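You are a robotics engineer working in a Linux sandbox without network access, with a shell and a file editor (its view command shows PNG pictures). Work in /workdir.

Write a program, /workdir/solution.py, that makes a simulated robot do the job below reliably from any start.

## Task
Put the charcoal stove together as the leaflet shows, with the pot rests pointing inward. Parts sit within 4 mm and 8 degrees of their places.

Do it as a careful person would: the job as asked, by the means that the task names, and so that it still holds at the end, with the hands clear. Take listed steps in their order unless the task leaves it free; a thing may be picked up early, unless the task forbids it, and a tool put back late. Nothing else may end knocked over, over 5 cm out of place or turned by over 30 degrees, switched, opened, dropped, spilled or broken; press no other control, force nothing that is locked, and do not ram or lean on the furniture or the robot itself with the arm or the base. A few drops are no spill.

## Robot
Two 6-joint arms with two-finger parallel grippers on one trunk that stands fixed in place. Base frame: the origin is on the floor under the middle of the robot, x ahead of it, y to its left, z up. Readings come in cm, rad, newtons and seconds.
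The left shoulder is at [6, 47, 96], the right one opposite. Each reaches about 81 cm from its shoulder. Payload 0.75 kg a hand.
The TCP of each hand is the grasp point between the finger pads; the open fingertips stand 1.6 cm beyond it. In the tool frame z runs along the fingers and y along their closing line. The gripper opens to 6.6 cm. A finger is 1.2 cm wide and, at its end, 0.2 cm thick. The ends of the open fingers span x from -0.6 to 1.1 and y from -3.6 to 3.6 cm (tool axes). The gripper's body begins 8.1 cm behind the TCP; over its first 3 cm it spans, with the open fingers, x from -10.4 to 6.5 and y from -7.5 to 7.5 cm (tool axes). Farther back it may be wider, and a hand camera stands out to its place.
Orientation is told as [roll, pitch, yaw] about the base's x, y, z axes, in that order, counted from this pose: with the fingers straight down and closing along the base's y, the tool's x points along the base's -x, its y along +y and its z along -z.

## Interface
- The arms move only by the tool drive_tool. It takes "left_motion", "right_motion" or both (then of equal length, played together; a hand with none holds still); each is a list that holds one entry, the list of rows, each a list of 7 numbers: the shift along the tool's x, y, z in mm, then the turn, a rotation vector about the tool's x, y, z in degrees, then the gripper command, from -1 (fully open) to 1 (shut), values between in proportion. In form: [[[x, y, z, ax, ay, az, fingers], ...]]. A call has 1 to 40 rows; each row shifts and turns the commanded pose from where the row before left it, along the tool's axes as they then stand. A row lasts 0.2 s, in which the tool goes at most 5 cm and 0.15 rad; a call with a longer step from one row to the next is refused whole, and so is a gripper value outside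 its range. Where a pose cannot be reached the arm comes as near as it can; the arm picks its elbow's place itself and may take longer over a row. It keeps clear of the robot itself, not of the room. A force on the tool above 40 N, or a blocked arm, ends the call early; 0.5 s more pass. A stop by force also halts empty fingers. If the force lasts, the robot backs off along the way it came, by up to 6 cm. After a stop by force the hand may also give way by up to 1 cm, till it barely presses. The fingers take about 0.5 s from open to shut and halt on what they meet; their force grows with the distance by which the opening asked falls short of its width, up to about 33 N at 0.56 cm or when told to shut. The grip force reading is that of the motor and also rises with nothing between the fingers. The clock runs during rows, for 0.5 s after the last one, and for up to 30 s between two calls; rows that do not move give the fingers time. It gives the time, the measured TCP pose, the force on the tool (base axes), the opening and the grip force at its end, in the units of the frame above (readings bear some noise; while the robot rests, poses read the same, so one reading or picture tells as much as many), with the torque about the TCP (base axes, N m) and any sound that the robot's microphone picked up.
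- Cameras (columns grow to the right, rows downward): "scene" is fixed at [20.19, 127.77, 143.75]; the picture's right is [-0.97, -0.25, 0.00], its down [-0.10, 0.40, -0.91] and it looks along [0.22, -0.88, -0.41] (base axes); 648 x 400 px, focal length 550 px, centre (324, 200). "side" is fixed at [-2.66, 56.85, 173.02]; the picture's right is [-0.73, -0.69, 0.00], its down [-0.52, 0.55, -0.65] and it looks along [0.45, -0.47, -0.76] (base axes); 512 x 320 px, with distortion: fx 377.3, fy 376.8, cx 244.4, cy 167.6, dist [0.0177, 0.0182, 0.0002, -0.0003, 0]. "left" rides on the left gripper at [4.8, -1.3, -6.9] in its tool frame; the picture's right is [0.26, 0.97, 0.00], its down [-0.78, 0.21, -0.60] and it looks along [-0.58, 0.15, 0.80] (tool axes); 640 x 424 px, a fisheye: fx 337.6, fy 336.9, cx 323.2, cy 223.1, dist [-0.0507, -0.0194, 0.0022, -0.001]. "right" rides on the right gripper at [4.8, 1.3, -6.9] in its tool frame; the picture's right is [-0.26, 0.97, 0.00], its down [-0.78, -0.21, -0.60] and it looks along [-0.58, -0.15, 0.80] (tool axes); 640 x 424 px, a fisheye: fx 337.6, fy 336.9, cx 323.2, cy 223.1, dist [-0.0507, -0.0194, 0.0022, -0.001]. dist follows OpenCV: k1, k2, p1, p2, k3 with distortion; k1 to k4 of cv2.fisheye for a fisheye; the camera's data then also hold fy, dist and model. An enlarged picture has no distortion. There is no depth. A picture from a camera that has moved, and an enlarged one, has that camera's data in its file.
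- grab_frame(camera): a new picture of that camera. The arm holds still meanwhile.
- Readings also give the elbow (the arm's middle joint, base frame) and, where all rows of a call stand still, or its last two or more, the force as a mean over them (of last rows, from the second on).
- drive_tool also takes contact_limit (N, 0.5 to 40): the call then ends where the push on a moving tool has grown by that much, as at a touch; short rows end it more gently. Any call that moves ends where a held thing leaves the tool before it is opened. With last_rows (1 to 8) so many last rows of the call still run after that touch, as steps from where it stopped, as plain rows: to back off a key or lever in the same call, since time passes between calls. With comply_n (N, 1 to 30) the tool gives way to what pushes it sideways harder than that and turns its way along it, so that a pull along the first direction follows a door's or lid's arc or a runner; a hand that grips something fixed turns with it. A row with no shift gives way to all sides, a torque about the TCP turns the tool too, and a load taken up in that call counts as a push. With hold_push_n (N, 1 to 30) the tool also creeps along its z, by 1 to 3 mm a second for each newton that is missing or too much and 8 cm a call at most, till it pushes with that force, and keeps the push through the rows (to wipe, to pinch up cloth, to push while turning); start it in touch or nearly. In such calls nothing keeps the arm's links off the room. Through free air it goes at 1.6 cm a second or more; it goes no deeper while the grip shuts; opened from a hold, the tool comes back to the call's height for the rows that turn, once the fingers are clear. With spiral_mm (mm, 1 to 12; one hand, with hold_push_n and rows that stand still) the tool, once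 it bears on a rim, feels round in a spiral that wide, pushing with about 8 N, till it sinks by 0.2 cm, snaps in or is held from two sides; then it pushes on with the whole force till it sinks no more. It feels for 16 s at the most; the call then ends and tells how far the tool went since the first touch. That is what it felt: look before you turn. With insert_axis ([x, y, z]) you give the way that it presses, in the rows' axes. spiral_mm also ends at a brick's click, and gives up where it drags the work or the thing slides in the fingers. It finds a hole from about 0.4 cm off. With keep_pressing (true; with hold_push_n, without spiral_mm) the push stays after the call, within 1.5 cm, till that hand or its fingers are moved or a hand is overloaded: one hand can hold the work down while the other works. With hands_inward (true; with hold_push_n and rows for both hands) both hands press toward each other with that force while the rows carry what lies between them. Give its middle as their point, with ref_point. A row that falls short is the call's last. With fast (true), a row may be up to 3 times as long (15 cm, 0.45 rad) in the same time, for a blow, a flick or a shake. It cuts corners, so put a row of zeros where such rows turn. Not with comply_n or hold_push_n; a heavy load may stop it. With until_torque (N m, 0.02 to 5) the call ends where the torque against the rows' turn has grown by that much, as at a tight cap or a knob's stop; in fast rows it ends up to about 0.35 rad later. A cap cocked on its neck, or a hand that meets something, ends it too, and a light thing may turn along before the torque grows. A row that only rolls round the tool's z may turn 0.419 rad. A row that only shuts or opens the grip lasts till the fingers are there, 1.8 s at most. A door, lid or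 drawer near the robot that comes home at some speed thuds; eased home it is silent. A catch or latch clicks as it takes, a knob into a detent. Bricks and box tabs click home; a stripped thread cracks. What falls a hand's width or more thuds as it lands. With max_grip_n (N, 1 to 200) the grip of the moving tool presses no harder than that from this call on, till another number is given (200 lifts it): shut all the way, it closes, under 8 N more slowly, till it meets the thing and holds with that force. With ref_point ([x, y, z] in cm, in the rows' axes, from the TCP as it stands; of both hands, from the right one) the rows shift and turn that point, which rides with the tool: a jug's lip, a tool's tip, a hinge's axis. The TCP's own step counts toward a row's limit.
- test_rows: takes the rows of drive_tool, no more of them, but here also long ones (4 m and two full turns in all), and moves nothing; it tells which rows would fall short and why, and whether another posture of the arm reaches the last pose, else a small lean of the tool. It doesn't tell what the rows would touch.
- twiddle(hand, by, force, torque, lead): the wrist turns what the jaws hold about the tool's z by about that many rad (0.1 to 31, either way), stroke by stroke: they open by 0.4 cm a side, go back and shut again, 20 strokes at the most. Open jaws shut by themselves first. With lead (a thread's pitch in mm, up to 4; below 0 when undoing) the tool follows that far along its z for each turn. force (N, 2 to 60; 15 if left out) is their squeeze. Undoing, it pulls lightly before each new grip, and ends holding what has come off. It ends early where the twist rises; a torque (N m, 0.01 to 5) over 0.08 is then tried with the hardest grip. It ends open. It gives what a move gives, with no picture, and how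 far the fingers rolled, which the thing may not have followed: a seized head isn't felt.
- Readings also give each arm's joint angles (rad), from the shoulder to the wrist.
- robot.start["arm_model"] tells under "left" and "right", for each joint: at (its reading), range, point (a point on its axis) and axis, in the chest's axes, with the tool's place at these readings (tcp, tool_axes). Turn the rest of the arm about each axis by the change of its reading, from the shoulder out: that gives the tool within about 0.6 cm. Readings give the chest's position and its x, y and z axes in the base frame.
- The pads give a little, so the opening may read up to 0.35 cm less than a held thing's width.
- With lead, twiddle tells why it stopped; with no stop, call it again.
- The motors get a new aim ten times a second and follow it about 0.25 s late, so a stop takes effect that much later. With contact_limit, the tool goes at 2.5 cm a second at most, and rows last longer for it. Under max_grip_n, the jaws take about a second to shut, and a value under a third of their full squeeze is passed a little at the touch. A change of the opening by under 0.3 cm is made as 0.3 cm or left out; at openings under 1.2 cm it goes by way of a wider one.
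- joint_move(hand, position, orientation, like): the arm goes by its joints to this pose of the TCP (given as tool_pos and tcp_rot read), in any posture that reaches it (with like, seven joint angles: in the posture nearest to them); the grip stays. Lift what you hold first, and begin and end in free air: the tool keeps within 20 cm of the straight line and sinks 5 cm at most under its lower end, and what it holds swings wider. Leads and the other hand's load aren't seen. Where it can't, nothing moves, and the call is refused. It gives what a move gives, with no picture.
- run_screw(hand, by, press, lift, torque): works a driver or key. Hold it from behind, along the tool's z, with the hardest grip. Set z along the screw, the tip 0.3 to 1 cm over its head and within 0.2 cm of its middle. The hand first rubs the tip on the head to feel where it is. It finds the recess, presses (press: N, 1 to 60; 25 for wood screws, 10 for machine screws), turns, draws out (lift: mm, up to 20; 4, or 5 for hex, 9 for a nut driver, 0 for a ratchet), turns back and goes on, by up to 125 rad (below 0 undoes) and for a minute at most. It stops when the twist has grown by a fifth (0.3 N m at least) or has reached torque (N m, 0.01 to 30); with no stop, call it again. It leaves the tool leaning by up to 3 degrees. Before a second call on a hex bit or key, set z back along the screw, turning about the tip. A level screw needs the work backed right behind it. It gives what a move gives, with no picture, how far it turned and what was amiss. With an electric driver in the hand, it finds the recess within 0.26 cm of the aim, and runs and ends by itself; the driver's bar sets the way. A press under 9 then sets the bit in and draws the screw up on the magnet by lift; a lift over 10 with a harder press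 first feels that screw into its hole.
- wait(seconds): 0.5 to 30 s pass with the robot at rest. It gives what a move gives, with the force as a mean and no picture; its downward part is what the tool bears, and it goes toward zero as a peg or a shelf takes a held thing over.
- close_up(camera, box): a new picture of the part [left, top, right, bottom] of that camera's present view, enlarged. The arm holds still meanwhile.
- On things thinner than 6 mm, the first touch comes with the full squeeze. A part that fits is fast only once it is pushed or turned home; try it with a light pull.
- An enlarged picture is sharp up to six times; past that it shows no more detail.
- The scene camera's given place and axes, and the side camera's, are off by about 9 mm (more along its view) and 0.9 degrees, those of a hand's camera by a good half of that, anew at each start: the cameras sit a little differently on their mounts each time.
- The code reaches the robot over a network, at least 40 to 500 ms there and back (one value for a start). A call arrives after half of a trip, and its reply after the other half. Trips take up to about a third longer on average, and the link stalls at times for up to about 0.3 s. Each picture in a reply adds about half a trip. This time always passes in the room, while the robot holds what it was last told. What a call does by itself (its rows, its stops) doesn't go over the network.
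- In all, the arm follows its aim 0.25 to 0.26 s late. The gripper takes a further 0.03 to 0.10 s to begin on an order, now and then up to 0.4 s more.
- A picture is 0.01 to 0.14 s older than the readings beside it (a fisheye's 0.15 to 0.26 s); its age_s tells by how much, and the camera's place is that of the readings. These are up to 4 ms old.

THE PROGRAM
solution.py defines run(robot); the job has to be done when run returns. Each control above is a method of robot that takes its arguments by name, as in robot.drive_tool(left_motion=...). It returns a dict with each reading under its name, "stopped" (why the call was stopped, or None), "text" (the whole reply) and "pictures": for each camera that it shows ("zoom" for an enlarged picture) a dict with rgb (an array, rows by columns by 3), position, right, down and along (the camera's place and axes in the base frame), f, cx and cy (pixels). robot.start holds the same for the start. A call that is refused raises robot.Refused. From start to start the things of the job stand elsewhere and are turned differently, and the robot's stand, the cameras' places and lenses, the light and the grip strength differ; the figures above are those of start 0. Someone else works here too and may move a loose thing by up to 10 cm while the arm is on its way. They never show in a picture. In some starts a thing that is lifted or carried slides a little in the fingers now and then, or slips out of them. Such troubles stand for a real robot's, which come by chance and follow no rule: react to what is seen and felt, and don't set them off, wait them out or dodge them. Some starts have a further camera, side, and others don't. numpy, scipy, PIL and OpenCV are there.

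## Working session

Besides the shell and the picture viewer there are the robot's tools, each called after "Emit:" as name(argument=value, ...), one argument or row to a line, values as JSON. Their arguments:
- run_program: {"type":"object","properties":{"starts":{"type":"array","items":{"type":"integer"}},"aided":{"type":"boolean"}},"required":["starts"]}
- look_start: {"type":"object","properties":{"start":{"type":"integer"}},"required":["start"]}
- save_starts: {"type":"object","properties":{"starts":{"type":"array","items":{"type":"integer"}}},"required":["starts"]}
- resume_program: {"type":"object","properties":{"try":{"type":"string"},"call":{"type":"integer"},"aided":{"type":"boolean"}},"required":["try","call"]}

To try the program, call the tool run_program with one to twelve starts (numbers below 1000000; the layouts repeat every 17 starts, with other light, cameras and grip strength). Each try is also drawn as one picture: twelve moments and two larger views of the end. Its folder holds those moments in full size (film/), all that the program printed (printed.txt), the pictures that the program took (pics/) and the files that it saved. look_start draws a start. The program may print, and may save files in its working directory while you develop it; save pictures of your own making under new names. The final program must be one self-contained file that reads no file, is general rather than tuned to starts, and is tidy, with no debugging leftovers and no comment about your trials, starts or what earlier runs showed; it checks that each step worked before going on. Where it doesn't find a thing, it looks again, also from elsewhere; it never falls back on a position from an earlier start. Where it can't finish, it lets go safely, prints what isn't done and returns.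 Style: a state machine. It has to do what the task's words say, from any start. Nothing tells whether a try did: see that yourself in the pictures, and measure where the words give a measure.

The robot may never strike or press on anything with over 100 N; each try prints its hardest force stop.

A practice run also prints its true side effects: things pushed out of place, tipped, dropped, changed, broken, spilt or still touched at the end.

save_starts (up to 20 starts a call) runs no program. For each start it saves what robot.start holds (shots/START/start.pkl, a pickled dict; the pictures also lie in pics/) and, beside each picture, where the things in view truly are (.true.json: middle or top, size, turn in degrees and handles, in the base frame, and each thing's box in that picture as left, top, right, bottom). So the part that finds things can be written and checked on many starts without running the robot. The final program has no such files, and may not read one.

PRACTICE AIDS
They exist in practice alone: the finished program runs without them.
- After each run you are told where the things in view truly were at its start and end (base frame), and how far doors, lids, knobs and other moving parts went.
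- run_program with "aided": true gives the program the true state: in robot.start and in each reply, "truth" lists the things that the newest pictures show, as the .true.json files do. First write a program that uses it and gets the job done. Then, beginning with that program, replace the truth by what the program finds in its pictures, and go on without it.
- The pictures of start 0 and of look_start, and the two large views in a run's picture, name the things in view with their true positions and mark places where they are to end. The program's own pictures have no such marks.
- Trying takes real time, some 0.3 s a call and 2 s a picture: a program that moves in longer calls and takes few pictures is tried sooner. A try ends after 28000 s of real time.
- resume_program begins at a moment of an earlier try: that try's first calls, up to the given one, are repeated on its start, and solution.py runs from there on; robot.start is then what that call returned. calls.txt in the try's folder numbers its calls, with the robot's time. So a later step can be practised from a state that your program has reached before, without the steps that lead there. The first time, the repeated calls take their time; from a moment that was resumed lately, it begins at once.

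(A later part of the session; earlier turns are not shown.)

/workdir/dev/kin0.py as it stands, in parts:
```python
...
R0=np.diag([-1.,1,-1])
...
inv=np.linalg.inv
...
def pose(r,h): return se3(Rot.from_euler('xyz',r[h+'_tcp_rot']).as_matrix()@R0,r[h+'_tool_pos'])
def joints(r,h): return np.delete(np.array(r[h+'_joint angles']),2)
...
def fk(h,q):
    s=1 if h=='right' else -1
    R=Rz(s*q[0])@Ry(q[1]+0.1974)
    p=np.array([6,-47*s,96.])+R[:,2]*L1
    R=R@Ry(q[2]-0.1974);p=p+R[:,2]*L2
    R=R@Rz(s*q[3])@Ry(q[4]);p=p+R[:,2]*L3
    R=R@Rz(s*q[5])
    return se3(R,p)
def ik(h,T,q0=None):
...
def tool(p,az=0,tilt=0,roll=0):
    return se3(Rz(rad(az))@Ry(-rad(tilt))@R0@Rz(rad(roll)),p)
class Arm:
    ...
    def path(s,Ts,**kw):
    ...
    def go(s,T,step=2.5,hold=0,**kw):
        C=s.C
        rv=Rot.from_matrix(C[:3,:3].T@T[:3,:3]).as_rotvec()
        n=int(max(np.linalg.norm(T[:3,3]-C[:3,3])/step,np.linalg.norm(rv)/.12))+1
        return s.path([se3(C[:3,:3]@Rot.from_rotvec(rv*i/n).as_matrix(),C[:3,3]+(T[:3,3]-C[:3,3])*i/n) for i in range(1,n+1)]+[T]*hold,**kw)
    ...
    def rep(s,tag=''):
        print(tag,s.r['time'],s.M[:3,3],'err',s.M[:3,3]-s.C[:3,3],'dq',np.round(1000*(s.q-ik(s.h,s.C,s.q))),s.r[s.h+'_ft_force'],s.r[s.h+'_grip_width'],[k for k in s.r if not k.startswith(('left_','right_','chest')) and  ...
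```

View /workdir/start0/pics/000_scene.png

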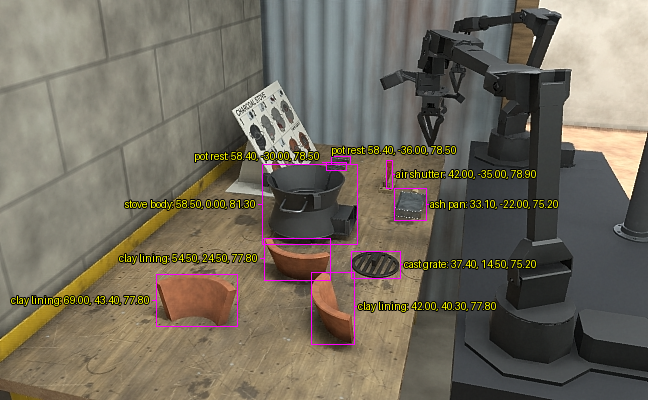

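View /workdir/start0/pics/000_side.png

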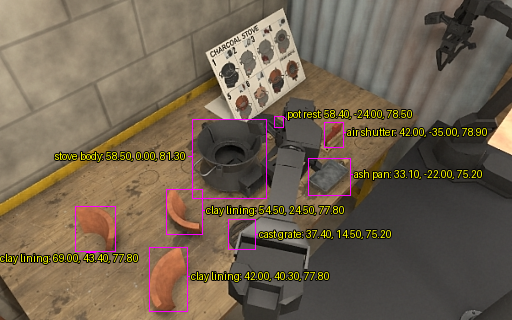

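View /workdir/start0/pics/000_left.png

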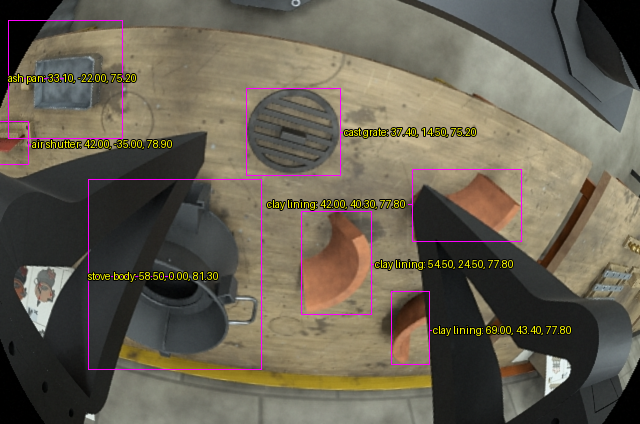

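```bash
cd /workdir; cat solution.py; ls -la pics runs/008_start4 runs/008_start4/* | head -120; cat shots/0/pics/*scene*.true.json | head -c 3500
```

```text
import pickle, numpy as np, time, os, sys
from scipy.spatial.transform import Rotation as Rot
np.set_printoptions(precision=2,suppress=True,linewidth=200)
R0=np.diag([-1.,1,-1])
def se3(R=None,p=None):
    T=np.eye(4)
    if R is not None: T[:3,:3]=R
    if p is not None: T[:3,3]=p
    return T
def Rx(a): c,s=np.cos(a),np.sin(a);return np.array([[1,0,0],[0,c,-s],[0,s,c]])
def Ry(a): c,s=np.cos(a),np.sin(a);return np.array([[c,0,s],[0,1,0],[-s,0,c]])
def Rz(a): c,s=np.cos(a),np.sin(a);return np.array([[c,-s,0],[s,c,0],[0,0,1]])
inv=np.linalg.inv
rad=np.radians
def pose(r,h): return se3(Rot.from_euler('xyz',r[h+'_tcp_rot']).as_matrix()@R0,r[h+'_tool_pos'])
def joints(r,h): return np.delete(np.array(r[h+'_joint angles']),2)
L1,L2,L3=30.594,30.0,19.98
def fk(h,q):
    s=1 if h=='right' else -1
    R=Rz(s*q[0])@Ry(q[1]+0.1974)
    p=np.array([6,-47*s,96.])+R[:,2]*L1
    R=R@Ry(q[2]-0.1974);p=p+R[:,2]*L2
    R=R@Rz(s*q[3])@Ry(q[4]);p=p+R[:,2]*L3
    R=R@Rz(s*q[5])
    return se3(R,p)
def ik(h,T,q0=None):
    s=1 if h=='right' else -1
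    w=T[:3,3]-L3*T[:3,2]-[6,-47*s,96.]
    d=np.linalg.norm(w)
    a=np.arctan2(w[1],w[0])
    e=np.arccos(np.clip((d*d-L1*L1-L2*L2)/(2*L1*L2),-1,1))
    b=np.arctan2(np.hypot(w[0],w[1]),w[2])-np.arctan2(L2*np.sin(e),L1+L2*np.cos(e))
    W=(Rz(a)@Ry(b+e)).T@T[:3,:3]
    out=[]
    for f in (1,-1):
        out.append(np.array([s*a,b-0.1974,e+0.1974,s*np.arctan2(f*W[1,2],f*W[0,2]),f*np.arccos(np.clip(W[2,2],-1,1)),s*np.arctan2(f*W[2,1],-f*W[2,0])]))
    return out[0] if q0 is None else min(out,key=lambda q:np.abs(q-q0).sum())
def tool(p,az=0,tilt=0,roll=0):
    return se3(Rz(rad(az))@Ry(-rad(tilt))@R0@Rz(rad(roll)),p)
class Arm:
    def __init__(s,robot,h):
        s.robot,s.h=robot,h;s.r=robot.start;s.C=pose(s.r,h);s.g=-1
    @property
    def M(s): return pose(s.r,s.h)
    @property
    def q(s): return joints(s.r,s.h)
    def path(s,Ts,**kw):
        for k in range(0,len(Ts),40):
            rows=[]
            for Q in Ts[k:k+40]:
                D=inv(s.C)@Q;s.C=Q
                rows.append([float(x) for x in (*(D[:3,3]*10),*Rot.from_matrix(D[:3,:3]).as_rotvec(degrees=True),s.g)])
            s.r=s.robot.drive_tool(**{s.h+'_motion':[rows]},**kw)
            if s.r['stopped']: print('STOP',s.r['stopped']);s.C=s.M;break
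        return s.r
    def go(s,T,step=2.5,hold=0,**kw):
        C=s.C
        rv=Rot.from_matrix(C[:3,:3].T@T[:3,:3]).as_rotvec()
        n=int(max(np.linalg.norm(T[:3,3]-C[:3,3])/step,np.linalg.norm(rv)/.12))+1
        return s.path([se3(C[:3,:3]@Rot.from_rotvec(rv*i/n).as_matrix(),C[:3,3]+(T[:3,3]-C[:3,3])*i/n) for i in range(1,n+1)]+[T]*hold,**kw)
    def grip(s,g,**kw):
        s.g=g;return s.path([s.C]*2,**kw)
    def rep(s,tag=''):
        print(tag,s.r['time'],s.M[:3,3],'err',s.M[:3,3]-s.C[:3,3],'dq',np.round(1000*(s.q-ik(s.h,s.C,s.q))),s.r[s.h+'_ft_force'],s.r[s.h+'_grip_width'],[k for k in s.r if not k.startswith(('left_','right_','chest')) and k not in('stopped','text','time','truth','pictures') and 'allow' not in k])
from PIL import Image
def run(robot):
    A=Arm(robot,'right');B=Arm(robot,'left');S=robot.start
    out=[]
    th=lambda n:[t for t in S['truth'] if t['name'].endswith(n)]
    def keep(n,c,z,P):
        out.append((n,c,z,P,A.r,B.r));Image.fromarray(z['rgb']).save(f'{n}_{c}.png')
    def hz(n,c,t,box=(170,0,470,300)):
        r=robot.grab_frame(camera=c);keep(n,c,r['pictures'][c],t)
        keep(n+'z',c,robot.close_up(camera=c,box=list(box))['pictures']['zoom'],t)
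        return r
    for a,s in((A,1),(B,-1)):
        a.go(tool([30,-25*s,105],0))
        a.go(tool([32,-4*s,84],20*s,0))
        for g in(-1,-.5,0,.5,1):
            a.grip(g);a.go(a.C);hz(f'finger{g}',a.h,a.r[a.h+'_grip_width'],(170,60,470,300))
        a.g=-1;a.go(tool([30,-30*s,100],0))
    for a,names in((A,('pan','shutter','rest')),(B,('grate','lining'))):
        for n in names:
            for i,t in enumerate(th(n)):
                if n=='rest' and i!=1: continue
                c=np.array(t['centre']);c[2]=t['foot_top_z'][1]
                for k,(d,az,ti) in enumerate([([-2,0,8],0,15),([-2,-2,4],60,15),([-2,2,4],-70,15)]+([([0,0,4],160,0)] if c[0]<54 else [])):
                    a.go(tool(c+d,az,ti),hold=3);hz(f'{n}{i}_{k}',a.h,t)
                a.go(tool(c+[-4,0,14],60,0))
        a.go(tool([30,-30 if a is A else 30,100],0))
    pickle.dump(out,open('data.pkl','wb'))
    A.g=1
    A.go(tool([42,-11,88],45,35));A.go(tool([42.5,-9,79],45,35));A.rep()
    for k in range(1,8):
        A.go(tool([42.5+k*.9,-9+2*k,79],45,35+2*k),step=.5);A.rep()
    A.go(tool([38,-4,82],45,45));A.go(tool([42,-10,78.5],45,45));print(hz('e',A.h,None)['truth'][-2:])
    for k in range(1,6):
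        A.go(tool([42+k*2,-10+2*k,78.5],45,45),step=.5);A.rep()
    A.go(tool([42,-10,86],45,45));A.go(tool([42,-10,98],45,25));hz('f',A.h,None)
-rw-r--r-- 1 agent agent     3350 Jan  1  1970 runs/008_start4/calls.txt
-rw-r--r-- 1 agent agent 76619420 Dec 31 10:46 runs/008_start4/data.pkl
-rw-r--r-- 1 agent agent   357105 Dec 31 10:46 runs/008_start4/e_right.png
-rw-r--r-- 1 agent agent   481599 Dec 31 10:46 runs/008_start4/ez_right.png
-rw-r--r-- 1 agent agent   373544 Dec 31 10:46 runs/008_start4/f_right.png
-rw-r--r-- 1 agent agent  1578941 Jan  1  1970 runs/008_start4/film.png
-rw-r--r-- 1 agent agent   374240 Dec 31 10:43 runs/008_start4/finger-0.5_left.png
-rw-r--r-- 1 agent agent   339108 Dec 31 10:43 runs/008_start4/finger-0.5_right.png
-rw-r--r-- 1 agent agent   520036 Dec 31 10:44 runs/008_start4/finger-0.5z_left.png
-rw-r--r-- 1 agent agent   467524 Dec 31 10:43 runs/008_start4/finger-0.5z_right.png
-rw-r--r-- 1 agent agent   376059 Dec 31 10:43 runs/008_start4/finger-1_left.png
-rw-r--r-- 1 agent agent   340975 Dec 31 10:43 runs/008_start4/finger-1_right.png
-rw-r--r-- 1 agent agent   521278 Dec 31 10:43 runs/008_start4/finger-1z_left.png
-rw-r--r-- 1 agent agent   467976 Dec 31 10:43 runs/008_start4/finger-1z_right.png
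-rw-r--r-- 1 agent agent   365231 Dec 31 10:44 runs/008_start4/finger0.5_left.png
-rw-r--r-- 1 agent agent   337662 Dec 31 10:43 runs/008_start4/finger0.5_right.png
-rw-r--r-- 1 agent agent   519304 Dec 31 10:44 runs/008_start4/finger0.5z_left.png
-rw-r--r-- 1 agent agent   468179 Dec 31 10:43 runs/008_start4/finger0.5z_right.png
-rw-r--r-- 1 agent agent   368279 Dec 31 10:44 runs/008_start4/finger0_left.png
-rw-r--r-- 1 agent agent   337189 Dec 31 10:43 runs/008_start4/finger0_right.png
-rw-r--r-- 1 agent agent   521075 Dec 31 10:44 runs/008_start4/finger0z_left.png
-rw-r--r-- 1 agent agent   467736 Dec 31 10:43 runs/008_start4/finger0z_right.png
-rw-r--r-- 1 agent agent   369340 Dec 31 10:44 runs/008_start4/finger1_left.png
-rw-r--r-- 1 agent agent   344348 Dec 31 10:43 runs/008_start4/finger1_right.png
-rw-r--r-- 1 agent agent   510356 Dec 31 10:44 runs/008_start4/finger1z_left.png
-rw-r--r-- 1 agent agent   464007 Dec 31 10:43 runs/008_start4/finger1z_right.png
-rw-r--r-- 1 agent agent   502307 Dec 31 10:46 runs/008_start4/fz_right.png
-rw-r--r-- 1 agent agent   387068 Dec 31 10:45 runs/008_start4/grate0_0_left.png
-rw-r--r-- 1 agent agent   552377 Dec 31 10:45 runs/008_start4/grate0_0z_left.png
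-rw-r--r-- 1 agent agent   376284 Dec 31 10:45 runs/008_start4/grate0_1_left.png
-rw-r--r-- 1 agent agent   524498 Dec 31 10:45 runs/008_start4/grate0_1z_left.png
-rw-r--r-- 1 agent agent   371278 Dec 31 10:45 runs/008_start4/grate0_2_left.png
-rw-r--r-- 1 agent agent   527962 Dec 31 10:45 runs/008_start4/grate0_2z_left.png
-rw-r--r-- 1 agent agent   359546 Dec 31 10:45 runs/008_start4/grate0_3_left.png
-rw-r--r-- 1 agent agent   522390 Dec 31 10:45 runs/008_start4/grate0_3z_left.png
-rw-r--r-- 1 agent agent   361230 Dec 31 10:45 runs/008_start4/lining0_0_left.png
-rw-r--r-- 1 agent agent   519170 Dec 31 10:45 runs/008_start4/lining0_0z_left.png
-rw-r--r-- 1 agent agent   375852 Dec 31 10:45 runs/008_start4/lining0_1_left.png
-rw-r--r-- 1 agent agent   534180 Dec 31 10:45 runs/008_start4/lining0_1z_left.png
-rw-r--r-- 1 agent agent   357408 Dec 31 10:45 runs/008_start4/lining0_2_left.png
-rw-r--r-- 1 agent agent   519721 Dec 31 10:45 runs/008_start4/lining0_2z_left.png
-rw-r--r-- 1 agent agent   382550 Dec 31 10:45 runs/008_start4/lining1_0_left.png
-rw-r--r-- 1 agent agent   557801 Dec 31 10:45 runs/008_start4/lining1_0z_left.png
-rw-r--r-- 1 agent agent   373718 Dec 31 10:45 runs/008_start4/lining1_1_left.png
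-rw-r--r-- 1 agent agent   534774 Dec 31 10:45 runs/008_start4/lining1_1z_left.png
-rw-r--r-- 1 agent agent   387662 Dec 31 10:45 runs/008_start4/lining1_2_left.png
-rw-r--r-- 1 agent agent   558844 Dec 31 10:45 runs/008_start4/lining1_2z_left.png
-rw-r--r-- 1 agent agent   388322 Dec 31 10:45 runs/008_start4/lining2_0_left.png
-rw-r--r-- 1 agent agent   536558 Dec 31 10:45 runs/008_start4/lining2_0z_left.png
-rw-r--r-- 1 agent agent   385452 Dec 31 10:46 runs/008_start4/lining2_1_left.png
-rw-r--r-- 1 agent agent   531373 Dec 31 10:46 runs/008_start4/lining2_1z_left.png
-rw-r--r-- 1 agent agent   376524 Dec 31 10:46 runs/008_start4/lining2_2_left.png
-rw-r--r-- 1 agent agent   529240 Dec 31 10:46 runs/008_start4/lining2_2z_left.png
-rw-r--r-- 1 agent agent   370921 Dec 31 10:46 runs/008_start4/lining2_3_left.png
-rw-r--r-- 1 agent agent   527803 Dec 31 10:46 runs/008_start4/lining2_3z_left.png
-rw-r--r-- 1 agent agent   364579 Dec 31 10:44 runs/008_start4/pan0_0_right.png
-rw-r--r-- 1 agent agent   490925 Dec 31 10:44 runs/008_start4/pan0_0z_right.png
-rw-r--r-- 1 agent agent   362829 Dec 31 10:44 runs/008_start4/pan0_1_right.png
-rw-r--r-- 1 agent agent   508791 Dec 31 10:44 runs/008_start4/pan0_1z_right.png
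-rw-r--r-- 1 agent agent   345986 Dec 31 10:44 runs/008_start4/pan0_2_right.png
-rw-r--r-- 1 agent agent   477155 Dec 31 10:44 runs/008_start4/pan0_2z_right.png
-rw-r--r-- 1 agent agent   346547 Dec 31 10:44 runs/008_start4/pan0_3_right.png
-rw-r--r-- 1 agent agent   495945 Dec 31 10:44 runs/008_start4/pan0_3z_right.png
-rw-r--r-- 1 agent agent     2311 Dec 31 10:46 runs/008_start4/printed.txt
-rw-r--r-- 1 agent agent   346448 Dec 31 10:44 runs/008_start4/rest1_0_right.png
-rw-r--r-- 1 agent agent   495269 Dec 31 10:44 runs/008_start4/rest1_0z_right.png
-rw-r--r-- 1 agent agent   339608 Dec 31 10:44 runs/008_start4/rest1_1_right.png
-rw-r--r-- 1 agent agent   471462 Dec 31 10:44 runs/008_start4/rest1_1z_right.png
-rw-r--r-- 1 agent agent   355418 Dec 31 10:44 runs/008_start4/rest1_2_right.png
-rw-r--r-- 1 agent agent   480107 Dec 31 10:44 runs/008_start4/rest1_2z_right.png
-rw-r--r-- 1 agent agent   352427 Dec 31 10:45 runs/008_start4/rest1_3_right.png
-rw-r--r-- 1 agent agent   505060 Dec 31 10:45 runs/008_start4/rest1_3z_right.png
-rw-r--r-- 1 agent agent   352013 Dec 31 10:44 runs/008_start4/shutter0_0_right.png
-rw-r--r-- 1 agent agent   496162 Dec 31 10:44 runs/008_start4/shutter0_0z_right.png
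-rw-r--r-- 1 agent agent   335930 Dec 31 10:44 runs/008_start4/shutter0_1_right.png
-rw-r--r-- 1 agent agent   464708 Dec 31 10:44 runs/008_start4/shutter0_1z_right.png
-rw-r--r-- 1 agent agent   346563 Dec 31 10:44 runs/008_start4/shutter0_2_right.png
-rw-r--r-- 1 agent agent   495075 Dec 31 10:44 runs/008_start4/shutter0_2z_right.png
-rw-r--r-- 1 agent agent   346581 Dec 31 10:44 runs/008_start4/shutter0_3_right.png
-rw-r--r-- 1 agent agent   497885 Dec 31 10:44 runs/008_start4/shutter0_3z_right.png
-rw-r--r-- 1 agent agent     4841 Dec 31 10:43 runs/008_start4/solution.py

pics:
total 3236
drwxr-xr-x 2 agent agent    4096 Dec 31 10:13 .
drwxr-xr-x 8 agent agent    4096 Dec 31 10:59 ..
-rw-r--r-- 1 agent agent 1725945 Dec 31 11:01 a.png
-rw-r--r-- 1 agent agent 1573982 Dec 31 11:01 b.png

runs/008_start4:
total 108784
drwxr-xr-x  4 agent agent     4096 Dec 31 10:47 .
drwxr-xr-x 19 agent agent     4096 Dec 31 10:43 ..
-rw-r--r--  1 agent agent     3350 Jan  1  1970 calls.txt
-rw-r--r--  1 agent agent 76619420 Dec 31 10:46 data.pkl
-rw-r--r--  1 agent agent   357105 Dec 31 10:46 e_right.png
-rw-r--r--  1 agent agent   481599 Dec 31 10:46 ez_right.png
-rw-r--r--  1 agent agent   373544 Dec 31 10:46 f_right.png
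drwxr-xr-x  2 agent agent     4096 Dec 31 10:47 film
-rw-r--r--  1 agent agent  1578941 Jan  1  1970 film.png
-rw-r--r--  1 agent agent   374240 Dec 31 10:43 finger-0.5_left.png
-rw-r--r--  1 agent agent   339108 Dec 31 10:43 finger-0.5_right.png
-rw-r--r--  1 agent agent   520036 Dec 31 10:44 finger-0.5z_left.png
-rw-r--r--  1 agent agent   467524 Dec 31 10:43 finger-0.5z_right.png
-rw-r--r--  1 agent agent   376059 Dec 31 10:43 finger-1_left.png
-rw-r--r--  1 agent agent   340975 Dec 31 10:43 finger-1_right.png
-rw-r--r--  1 agent agent   521278 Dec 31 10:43 finger-1z_left.png
-rw-r--r--  1 agent agent   467976 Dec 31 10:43 finger-1z_right.png
-rw-r--r--  1 agent agent   365231 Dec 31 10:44 finger0.5_left.png
-rw-r--r--  1 agent agent   337662 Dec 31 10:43 finger0.5_right.png
-rw-r--r--  1 agent agent   519304 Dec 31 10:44 finger0.5z_left.png
-rw-r--r--  1 agent agent   468179 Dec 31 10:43 finger0.5z_right.png
-rw-r--r--  1 agent agent   368279 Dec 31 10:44 finger0_left.png
-rw-r--r--  1 agent agent   337189 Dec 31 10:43 finger0_right.png
-rw-r--r--  1 agent agent   521075 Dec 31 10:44 finger0z_left.png
-rw-r--r--  1 agent agent   467736 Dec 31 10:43 finger0z_right.png
-rw-r--r--  1 agent agent   369340 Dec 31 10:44 finger1_left.png
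-rw-r--r--  1 agent agent   344348 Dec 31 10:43 finger1_right.png
-rw-r--r--  1 agent agent   510356 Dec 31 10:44 finger1z_left.png
-rw-r--r--  1 agent agent   464007 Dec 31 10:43 finger1z_right.png
{"time_s": 0.0, "things": [{"name": "ash pan", "centre": [33.1, -22.0, 75.2], "size": [7.7, 17.2, 2.4], "yaw": -1.0, "tilt": 0, "foot_top_z": [74.0, 76.4], "box": [394, 188, 426, 220]}, {"name": "air shutter", "centre": [42.0, -35.0, 78.9], "size": [9.4, 1.4, 7.4], "yaw": -90.0, "tilt": 0, "foot_top_z": [75.2, 82.6], "box": [386, 160, 392, 188]}, {"name": "cast grate", "centre": [37.4, 14.5, 75.2], "size": [11.6, 11.6, 2.4], "yaw": 84.0, "tilt": 0, "foot_top_z": [74.0, 76.4], "box": [351, 251, 400, 278]}, {"name": "clay lining", "centre": [54.5, 24.5, 77.8], "size": [6.9, 17.1, 7.6], "yaw": 79.0, "tilt": 0, "foot_top_z": [74.0, 81.6], "box": [264, 238, 330, 280]}, {"name": "clay lining", "centre": [69.0, 43.4, 77.8], "size": [6.9, 17.1, 7.6], "yaw": -84.0, "tilt": 0, "foot_top_z": [74.0, 81.6], "box": [156, 274, 237, 326]}, {"name": "clay lining", "centre": [42.0, 40.3, 77.8], "size": [6.9, 17.1, 7.6], "yaw": 31.0, "tilt": 0, "foot_top_z": [74.0, 81.6], "box": [311, 272, 354, 344]}, {"name": "pot rest", "centre": [58.4, -24.0, 78.5], "size": [6.1, 1.2, 6.4], "yaw": 0.0, "tilt": 3, "foot_top_z": [75.1, 81.8]}, {"name": "pot rest", "centre": [58.4, -30.0, 78.5], "size": [6.1, 1.2, 6.4], "yaw": 0.0, "tilt": 3, "foot_top_z": [75.1, 81.8], "box": [326, 162, 346, 170]}, {"name": "pot rest", "centre": [58.4, -36.0, 78.5], "size": [6.1, 1.2, 6.4], "yaw": 0.0, "tilt": 3, "foot_top_z": [75.1, 81.8], "box": [331, 156, 350, 164]}, {"name": "stove body", "centre": [58.5, 0.0, 81.3], "size": [28.0, 25.2, 14.6], "yaw": -90.0, "tilt": 0, "foot_top_z": [74.0, 88.6], "box": [262, 164, 357, 244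]}]}
```

```bash
cd /workdir; cat > /tmp/k.py <<'E'
import sys;sys.path.insert(0,'dev')
from kin0 import *
from scipy.optimize import least_squares
out=pickle.load(open('runs/008_start4/data.pkl','rb'))
R={}
for o in out:
    for r in o[4:6]: R[r['time']]=r
R=list(R.values())
print(R[3]['text'])
S=[pickle.load(open(f'shots/{s}/start.pkl','rb')) for s in range(17)]
print([k for k in S[0]])
for s in S[:17:4]: print(s['chest position'],s['chest axes'])
print(S[0]['arm_model']['right'])
for h in('right','left'):
  for L in (R,S):
    D=np.array([np.r_[(d:=inv(fk(h,joints(r,h)))@pose(r,h))[:3,3]*10,1000*Rot.from_matrix(d[:3,:3]).as_rotvec(),10*(pose(r,h)-fk(h,joints(r,h)))[:3,3],1000*Rot.from_matrix(pose(r,h)[:3,:3]@fk(h,joints(r,h))[:3,:3].T).as_rotvec()] for r in L])
    print(h,D.mean(0),'\n   ',D.std(0))
E
python3 /tmp/k.py
```

```text
time: 16.2
left_tool_pos: [27.73, 8.34, 107.89]
left_tcp_rot: [0.017, 0.011, -0.005]
left_ft_force: [1.2, -0.3, -0.1]
left_mean force: [0.09, -0.26, 0.17]
left_ft_torque: [0.03, 0.02, 0.02]
left_grip_width: 6.6
left_gripper_force: 0.1
left_joint angles: [1.058, 0.325, 0.0, 1.066, 0.002, 1.772, 1.052]
left_elbow: [13.5, 33.7, 122.49]
right_tool_pos: [32.13, -4.25, 84.06]
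right_tcp_rot: [-0.007, 0.004, 0.344]
right_ft_force: [-1.9, -3.6, 0.1]
right_mean force: [-2.14, -3.97, 0.31]
right_ft_torque: [0.04, -0.01, -0.05]
right_grip_width: 3.3
right_gripper_force: 0.0
right_joint angles: [1.023, 0.649, 0.0, 1.344, -0.003, 1.157, 0.679]
right_elbow: [17.91, -27.5, 116.3]
right joints allow a turn about the tool's z of: [2.269, -3.665]
chest position: [0.0, -0.01, 96.0]
chest axes: [[1.0, 0.0, 0.0], [0.0, 1.0, 0.0], [0.0, 0.0, 1.0]]
['stopped', 'text', 'time', 'left_tool_pos', 'left_tcp_rot', 'left_ft_force', 'left_ft_torque', 'left_grip_width', 'left_gripper_force', 'left_joint angles', 'left_elbow', 'right_tool_pos', 'right_tcp_rot', 'right_ft_force', 'right_ft_torque', 'right_grip_width', 'right_gripper_force', 'right_joint angles', 'right_elbow', 'chest position', 'chest axes', 'pictures', 'arm_model']
[-0.0, 0.0, 95.99] [[1.0, -0.0004, 0.0], [0.0004, 1.0, 0.0], [0.0, 0.0, 1.0]]
[0.0, -0.01, 96.0] [[1.0, -0.0004, 0.0], [0.0004, 1.0, 0.0], [0.0, 0.0, 1.0]]
[-0.02, 0.01, 96.0] [[1.0, 0.0, 0.0], [0.0, 1.0, 0.0], [0.0, 0.0, 1.0]]
[-0.01, 0.01, 96.0] [[1.0, -0.0004, 0.0], [0.0004, 1.0, 0.0], [0.0, 0.0, 1.0]]
[-0.01, 0.01, 95.99] [[1.0, -0.0004, 0.0], [0.0004, 1.0, 0.0], [0.0, 0.0, 1.0]]
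{'at': [-0.821, -0.27646, 0.0, 2.05094, -0.00105, 1.38789, -0.81908], 'range': [[-3.05433, 3.05433], [-1.81514, 1.22173], [0.0, 0.0], [0.03491, 3.10669], [-3.05433, 3.05433], [-1.8326, 2.19911], [-3.05433, 3.05433]], 'point': [[6.0, -47.0, -4.81], [6.0, -47.0, 0.0], [6.0, -47.0, 0.0], [4.33, -45.2, 30.49], [17.67, -59.54, 26.44], [24.35, -66.7, 24.42], [24.19, -66.55, 13.94]], 'axis': [[0.0, 0.0, 1.0], [0.7318, 0.6815, 0.0], [0.0, 0.0, 0.0], [0.7318, 0.6815, 0.0], [0.6674, -0.7167, -0.2024], [0.7317, 0.6817, -0.0009], [-0.0149, 0.0147, -0.9998]], 'slides': [False, False, False, False, False, False, False], 'tcp': [24.06, -66.41, 4.45], 'tool_axes': [[-0.9999, 0.0023, 0.0142], [0.0025, 0.9999, 0.0146], [-0.0142, 0.0147, -0.9998]]}
right [-0.25 -0.18 -0.23 -0.02 -0.55  0.62 -0.4  -0.23  0.26 -0.11  0.15 -0.65] 
    [0.46 0.3  0.33 0.79 1.07 1.01 0.29 0.3  0.32 0.93 1.04 1.05]
right [ 0.33 -0.33 -0.08 -0.49 -1.03  1.32 -0.32 -0.33  0.09  0.48 -1.04 -1.32] 
    [0.19 0.22 0.3  0.82 0.78 1.03 0.19 0.22 0.3  0.82 0.78 1.03]
left [ 0.08  0.07 -0.08  0.14 -0.77 -1.28 -0.24  0.22  0.07 -0.1  -0.24  1.25] 
    [0.41 0.25 0.38 1.05 1.02 0.81 0.28 0.25 0.38 1.12 1.17 0.89]
left [ 0.3   0.21 -0.23  0.35 -0.75 -0.52 -0.29  0.21  0.24 -0.35 -0.75  0.51] 
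    [0.26 0.21 0.32 0.95 0.97 0.88 0.26 0.21 0.32 0.95 0.97 0.88]
```

```bash
cd /workdir; cat dev/kin0.py > solution.py; cat >> solution.py <<'E'
def run(robot):
    A=Arm(robot,'right');B=Arm(robot,'left');S=robot.start
    c=np.array([t for t in S['truth'] if t['name']=='stove body'][0]['centre'])
    log=[]
    def rec(tag,qc,pic=False):
        p=robot.grab_frame(camera='right')['pictures']['right'] if pic else None
        log.append((tag,qc.copy(),{k:v for k,v in A.r.items() if k not in('text','truth')},p))
    B.go(tool([30,35,105],0))
    T=tool([30,-30,100],20,10)
    e=lambda T:[float(x) for x in Rot.from_matrix(T[:3,:3]@R0).as_euler('xyz')]
    A.r=robot.joint_move(hand='right',position=T[:3,3].tolist(),orientation=e(T));A.C=T;print(A.r['text']);A.rep('jm');A.go(T,hold=2);A.rep('jm2')
    T=tool([c[0]-14,c[1]-9,93],35,25,180)
    A.go(tool([30,-25,102],35,25,90));A.go(tool([c[0]-14,c[1]-9,96],35,20,100))
    q0=ik('right',A.C,A.q);print(q0);qc=q0.copy();rec('s',qc,True)
    sg=np.array([1,1,-1,1,1,1.])
    for d,n in((1,9),(-1,18),(1,14)):
        for k in range(n):
            qc+=d*sg*np.array([.004,.006,.006,.005,.005,.005]);A.path([fk('right',qc)]*3);rec('s',qc,True)
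    for k in range(3):
        A.r=robot.wait(seconds=2);rec('w',qc)
    rng=np.random.default_rng(0)
    for k in range(30):
        q=ik('right',A.M,A.q);d=rng.uniform(-1,1,6)*[.02,.04,.04,.03,.03,.03]
        A.path([fk('right',q+d)]*(2+k%3)+[fk('right',q)]);rec('p%d'%(2+k%3),q+d)
    pickle.dump((log,c),open('data.pkl','wb'))
    A.g=1
    A.go(tool([c[0]-14,c[1]-14,96],55,35,0));A.go(tool([c[0]-11,c[1]-11,90],55,35));A.go(tool([c[0]-11,c[1]-10,79],55,35));A.rep()
    for k in range(1,5):
        A.go(tool([c[0]-11+k*1.,c[1]-9+2.5*k,79],55,35+2*k),step=.5);A.rep()
    A.go(tool([c[0]-12,c[1]-6,80],55,45));A.go(tool([c[0]-7,c[1]-11,78],55,45));A.rep()
    for k in range(1,5):
        A.go(tool([c[0]-7+k*1.5,c[1]-11+2.5*k,78],50,45+3*k),step=.5);A.rep()
    A.go(tool([c[0]-14,c[1]-14,82],55,45));A.go(tool([c[0]-14,c[1]-14,100],55,25))
E
```

```text
(no output)
```

Emit:
run_program(
  starts=[3,5,22],
  aided=true,
)

```text
start 3: the program ran to its end; ended at 192 s after 136 calls; force stops 0; side effects: none; picture: runs/009_start3/film.png
truly, at the start (base frame, cm): ash pan middle [38.6, -24.8, 75.2], turned -88.0 degrees; air shutter middle [37.0, -40.0, 78.9], turned -90.0 degrees; cast grate middle [31.4, 0.7, 75.2], turned -154.0 degrees; clay lining middle [61.6, 21.3, 77.8], turned -65.0 degrees; clay lining middle [46.4, 32.2, 77.8], turned -176.0 degrees; clay lining middle [32.3, 27.2, 77.8], turned -33.0 degrees; pot rest middle [53.4, -29.0, 78.5], turned 0.0 degrees; pot rest middle [53.4, -35.0, 78.5], turned 0.0 degrees; pot rest middle [53.4, -41.0, 78.5], turned 0.0 degrees; stove body middle [53.5, -5.0, 81.3], turned -90.0 degrees
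truly, at the end (base frame, cm): ash pan middle [38.6, -24.8, 75.2], turned -88.0 degrees; air shutter middle [37.0, -40.0, 78.9], turned -90.0 degrees; cast grate middle [31.4, 0.7, 75.2], turned -154.0 degrees; clay lining middle [61.6, 21.3, 77.8], turned -65.0 degrees; clay lining middle [46.4, 32.2, 77.8], turned -176.0 degrees; clay lining middle [32.3, 27.2, 77.8], turned -33.0 degrees; pot rest middle [53.4, -29.0, 78.5], turned 0.0 degrees; pot rest middle [53.4, -35.0, 78.5], turned 0.0 degrees; pot rest middle [53.4, -41.0, 78.5], turned 0.0 degrees; stove body middle [59.7, 2.2, 81.3], turned -108.0 degrees; stove leaflet middle [78.7, -37.1, 87.3], turned -90.0 degrees
time: 4.8
left_tool_pos: [30.16, 34.89, 104.91]
left_tcp_rot: [-0.01, 0.0, -0.003]
left_ft_force: [1.7, -2.0, 1.3]
left_ft_torque: [0.02, -0.03, 0.04]
left_grip_width: 6.59
left_gripper_force: 0.0
left_joint angles: [0.456, -0.295, 0.0, 1.918, 0.01, 1.515, 0.452]
left_elbow: [3.29, 48.3, 126.4]
right_tool_pos: [29.93, -29.89, 99.49]
right_tcp_rot: [0.0, -0.154, 0.347]
right_ft_force: [1.5, 2.2, 1.1]
right_ft_torque: [-0.02, 0.03, -0.03]
right_grip_width: 6.59
right_gripper_force: 0.0
right_joint angles: [0.651, -0.283, 0.0, 2.096, -0.051, 1.182, 0.319]
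right_elbow: [3.89, -48.61, 126.48]
chest position: [0.01, -0.0, 96.02]
chest axes: [[1.0, 0.0, 0.0], [0.0, 1.0, 0.0], [0.0, 0.0, 1.0]]
jm 4.8 [ 29.93 -29.89  99.49] err [-0.07  0.11 -0.51] dq [-0. 18. -2.  5.  5. -1.] [1.5, 2.2, 1.1] 6.59 []
jm2 6.3 [ 29.9  -29.93  99.45] err [-0.1   0.07 -0.55] dq [-0. 18.  2.  5.  3. -2.] [2.3, 2.3, 1.0] 6.59 []
[ 0.81  0.2   1.69 -0.08  0.91  1.98]
 165.6 [ 42.43 -15.42  78.56] err [-0.07 -0.42 -0.44] dq [ -8.   9.   3.   3.   6. -11.] [0.7, -0.2, 1.0] 0.0 []
 168.4 [ 43.07 -12.05  78.06] err [-0.43 -0.55 -0.94] dq [ -3.  12.  11.  12.  -1. -15.] [-3.5, -1.6, 2.8] 0.0 []
 170.4 [ 44.23 -10.09  78.1 ] err [-0.27 -1.09 -0.9 ] dq [-13.   4.  24.  24.  -1. -28.] [-5.9, -8.5, 6.7] 0.0 []
 172.5 [45.25 -7.54 78.07] err [-0.25 -1.04 -0.93] dq [-12.   5.  17. -43.   8.  36.] [-6.0, -7.1, 6.0] 0.0 []
 174.6 [46.24 -4.88 78.06] err [-0.26 -0.88 -0.94] dq [ -9.   5.  17. -31.   5.  28.] [-7.3, -8.9, 9.8] 0.0 []
 177.8 [ 45.79 -16.38  77.28] err [-0.71 -0.38 -0.72] dq [ 3.  5. 15. -7. -5.  4.] [-2.0, -0.6, 1.1] 0.0 []
 180.1 [ 47.63 -14.1   77.11] err [-0.37 -0.6  -0.89] dq [ -6.  11.   8. -23.  -3.  16.] [-1.4, -1.1, 3.1] 0.0 []
 182.2 [ 49.   -11.59  76.91] err [-0.5  -0.59 -1.09] dq [-2. 13. 10.  0. -7.  3.] [-2.3, -2.7, 2.5] 0.0 []
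 184.3 [ 50.83 -10.04  76.54] err [-0.17 -1.54 -1.46] dq [-18.  10.  21. -15. -13.   7.] [-9.2, -9.7, 5.5] 0.0 []
 186.4 [52.34 -7.33 76.41] err [-0.16 -1.33 -1.59] dq [-15.  14.  17.  -7.  -9.   4.] [-5.4, -7.1, 4.8] 0.0 []

start 5: the program ran to its end; ended at 149 s after 136 calls; force stops 0; side effects: none; picture: runs/009_start5/film.png
truly, at the start (base frame, cm): ash pan middle [39.7, -24.9, 75.2], turned -91.0 degrees; air shutter middle [37.0, -40.0, 78.9], turned -90.0 degrees; cast grate middle [32.1, -3.9, 75.2], turned -2.0 degrees; clay lining middle [45.1, 21.3, 77.8], turned 85.0 degrees; clay lining middle [55.3, 36.1, 77.8], turned 169.0 degrees; clay lining middle [37.9, 37.6, 77.8], turned 43.0 degrees; pot rest middle [53.4, -29.0, 78.5], turned 0.0 degrees; pot rest middle [53.4, -35.0, 78.5], turned 0.0 degrees; pot rest middle [53.4, -41.0, 78.5], turned 0.0 degrees; stove body middle [53.5, -5.0, 81.3], turned -90.0 degrees
truly, at the end (base frame, cm): ash pan middle [39.7, -24.9, 75.2], turned -91.0 degrees; air shutter middle [37.0, -40.0, 78.9], turned -90.0 degrees; cast grate middle [32.1, -3.9, 75.2], turned -2.0 degrees; clay lining middle [45.1, 21.3, 77.8], turned 85.0 degrees; clay lining middle [55.3, 36.1, 77.8], turned 169.0 degrees; clay lining middle [37.9, 37.6, 77.8], turned 43.0 degrees; pot rest middle [53.4, -29.0, 78.5], turned 0.0 degrees; pot rest middle [53.4, -35.0, 78.5], turned 0.0 degrees; pot rest middle [53.4, -41.0, 78.5], turned 0.0 degrees; stove body middle [59.6, 2.0, 81.3], turned -112.0 degrees
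time: 4.7
left_tool_pos: [29.96, 34.88, 104.81]
left_tcp_rot: [-0.009, 0.005, 0.0]
left_ft_force: [3.1, -1.8, 1.4]
left_ft_torque: [0.06, 0.04, 0.06]
left_grip_width: 6.59
left_gripper_force: 0.1
left_joint angles: [0.463, -0.297, 0.0, 1.923, 0.01, 1.517, 0.461]
left_elbow: [3.19, 48.39, 126.41]
right_tool_pos: [29.86, -29.8, 99.44]
right_tcp_rot: [-0.002, -0.155, 0.349]
right_ft_force: [1.9, 2.4, 0.5]
right_ft_torque: [-0.01, 0.04, -0.05]
right_grip_width: 6.59
right_gripper_force: 0.0
right_joint angles: [0.658, -0.281, 0.0, 2.098, -0.052, 1.18, 0.325]
right_elbow: [3.91, -48.58, 126.51]
chest position: [-0.0, 0.01, 96.0]
chest axes: [[1.0, 0.0, 0.0], [0.0, 1.0, 0.0], [0.0, 0.0, 1.0]]
jm 4.7 [ 29.86 -29.8   99.44] err [-0.14  0.2  -0.56] dq [ 7. 20. -0.  4.  3.  5.] [1.9, 2.4, 0.5] 6.59 []
jm2 5.9 [ 29.85 -29.83  99.4 ] err [-0.15  0.17 -0.6 ] dq [ 5. 18.  2.  4.  1.  3.] [1.5, 2.9, 1.0] 6.59 []
[ 0.81  0.2   1.69 -0.08  0.91  1.98]
 126.8 [ 42.42 -15.34  78.65] err [-0.08 -0.34 -0.35] dq [ -3.   5.   7.  25.  -4. -22.] [0.1, -0.5, 0.9] 0.0 []
 129.0 [ 43.13 -12.17  78.1 ] err [-0.37 -0.67 -0.9 ] dq [ -9.  11.  13.  28.   4. -31.] [-1.4, -1.8, 2.7] 0.0 []
 130.9 [ 44.42 -10.21  78.1 ] err [-0.08 -1.21 -0.9 ] dq [-16.   6.  18. -34.  -0.  32.] [-6.0, -7.3, 5.9] 0.0 []
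 132.7 [45.37 -7.65 78.06] err [-0.13 -1.15 -0.94] dq [-12.   5.  18. -41.   1.  36.] [-5.4, -6.8, 5.3] 0.0 []
 134.5 [46.38 -4.97 78.02] err [-0.12 -0.97 -0.98] dq [-11.   6.  15. -43.   5.  42.] [-6.1, -7.9, 6.5] 0.0 []
 137.2 [ 45.79 -16.38  77.11] err [-0.71 -0.38 -0.89] dq [  6.  10.  15.  23. -10. -24.] [-3.0, -1.8, 1.4] 0.0 []
 139.0 [ 47.57 -14.19  77.1 ] err [-0.43 -0.69 -0.9 ] dq [-5.  9. 12. -7. -6. 12.] [-2.2, -2.1, 2.6] 0.0 []
 140.8 [ 49.08 -11.78  76.98] err [-0.42 -0.78 -1.02] dq [ -7.   9.  14. -12.  -5.  13.] [-2.6, -1.9, 3.2] 0.0 []
 142.8 [51.   -9.94 77.02] err [ 0.   -1.44 -0.98] dq [-16.   3.  21.   9. -10.  -8.] [-6.1, -7.9, 6.6] 0.0 []
 144.7 [52.1  -6.89 77.05] err [-0.4  -0.89 -0.95] dq [ -5.   4.  22.  16.  -4. -18.] [-8.3, -9.7, 8.1] 0.0 []

start 22: the program ran to its end; ended at 182 s after 136 calls; force stops 0; side effects: none; picture: runs/009_start22/film.png
truly, at the start (base frame, cm): ash pan middle [39.7, -24.9, 75.2], turned -91.0 degrees; air shutter middle [37.0, -40.0, 78.9], turned -90.0 degrees; cast grate middle [32.1, -3.9, 75.2], turned -2.0 degrees; clay lining middle [45.1, 21.3, 77.8], turned 85.0 degrees; clay lining middle [55.3, 36.1, 77.8], turned 169.0 degrees; clay lining middle [37.9, 37.6, 77.8], turned 43.0 degrees; pot rest middle [53.4, -29.0, 78.5], turned 0.0 degrees; pot rest middle [53.4, -35.0, 78.5], turned 0.0 degrees; pot rest middle [53.4, -41.0, 78.5], turned 0.0 degrees; stove body middle [53.5, -5.0, 81.3], turned -90.0 degrees
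truly, at the end (base frame, cm): ash pan middle [39.7, -24.9, 75.2], turned -91.0 degrees; air shutter middle [37.0, -40.0, 78.9], turned -90.0 degrees; cast grate middle [32.1, -3.9, 75.2], turned -2.0 degrees; clay lining middle [45.1, 21.3, 77.8], turned 85.0 degrees; clay lining middle [55.3, 36.1, 77.8], turned 169.0 degrees; clay lining middle [37.9, 37.6, 77.8], turned 43.0 degrees; pot rest middle [53.4, -29.0, 78.5], turned 0.0 degrees; pot rest middle [53.4, -35.0, 78.5], turned 0.0 degrees; pot rest middle [53.4, -41.0, 78.5], turned 0.0 degrees; stove body middle [59.6, 1.8, 81.3], turned -104.0 degrees
time: 5.0
left_tool_pos: [30.03, 34.89, 104.83]
left_tcp_rot: [-0.014, 0.003, -0.002]
left_ft_force: [2.3, -0.5, 1.8]
left_ft_torque: [-0.02, -0.04, 0.02]
left_grip_width: 6.6
left_gripper_force: 0.1
left_joint angles: [0.456, -0.297, 0.0, 1.922, 0.014, 1.515, 0.452]
left_elbow: [3.21, 48.4, 126.4]
right_tool_pos: [29.89, -29.89, 99.48]
right_tcp_rot: [0.0, -0.152, 0.347]
right_ft_force: [1.9, 2.8, 0.4]
right_ft_torque: [-0.02, 0.04, -0.06]
right_grip_width: 6.6
right_gripper_force: 0.1
right_joint angles: [0.653, -0.281, 0.0, 2.096, -0.051, 1.183, 0.321]
right_elbow: [3.9, -48.61, 126.51]
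chest position: [0.01, 0.0, 95.99]
chest axes: [[1.0, 0.0, 0.0], [0.0, 1.0, 0.0], [0.0, 0.0, 1.0]]
jm 5.0 [ 29.89 -29.89  99.48] err [-0.11  0.11 -0.52] dq [ 2. 20. -2.  5.  6.  1.] [1.9, 2.8, 0.4] 6.6 []
jm2 6.5 [ 29.87 -29.93  99.44] err [-0.13  0.07 -0.56] dq [ 2. 18. -0.  5.  5. -1.] [1.9, 2.3, 1.3] 6.6 []
[ 0.81  0.2   1.69 -0.08  0.91  1.98]
 156.9 [ 42.33 -15.42  78.48] err [-0.17 -0.42 -0.52] dq [ -3.   9.   5. -11.  -4.  15.] [-0.6, -1.2, 2.3] 0.0 []
 159.3 [ 43.11 -12.2   78.17] err [-0.39 -0.7  -0.83] dq [ -5.   7.  13. -38.   1.  38.] [-2.5, -2.6, 2.5] 0.0 []
 161.3 [ 44.41 -10.23  78.09] err [-0.09 -1.23 -0.91] dq [-16.   6.  18. -20.  -0.  19.] [-6.5, -8.0, 9.3] 0.0 []
 163.4 [45.39 -7.69 78.09] err [-0.11 -1.19 -0.91] dq [-14.   5.  17. -64.   4.  64.] [-4.5, -6.2, 6.1] 0.0 []
 165.4 [46.35 -5.12 78.03] err [-0.15 -1.12 -0.97] dq [-13.   5.  20. -19.   5.  14.] [-4.5, -5.8, 5.8] 0.0 []
 168.4 [ 45.8  -16.35  77.22] err [-0.7  -0.35 -0.78] dq [  6.   5.  13.   0. -14.   1.] [-2.4, -2.2, 1.4] 0.0 []
 170.4 [ 47.54 -14.27  77.07] err [-0.46 -0.77 -0.93] dq [ -6.   9.  15. -12.  -5.  16.] [-1.7, -1.2, 2.4] 0.0 []
 172.5 [ 49.18 -11.74  77.  ] err [-0.32 -0.74 -1.  ] dq [-5. 11. 12.  3. -9. -4.] [-2.0, -1.7, 1.5] 0.0 []
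 174.5 [ 51.1  -10.07  77.  ] err [ 0.1  -1.57 -1.  ] dq [-19.   5.  19.  -8. -13.   9.] [-8.5, -10.1, 7.2] 0.0 []
 176.5 [52.45 -7.54 76.73] err [-0.05 -1.54 -1.27] dq [-17.   7.  24.  11.  -6.  -8.] [-6.4, -7.4, 5.4] 0.0 []
```

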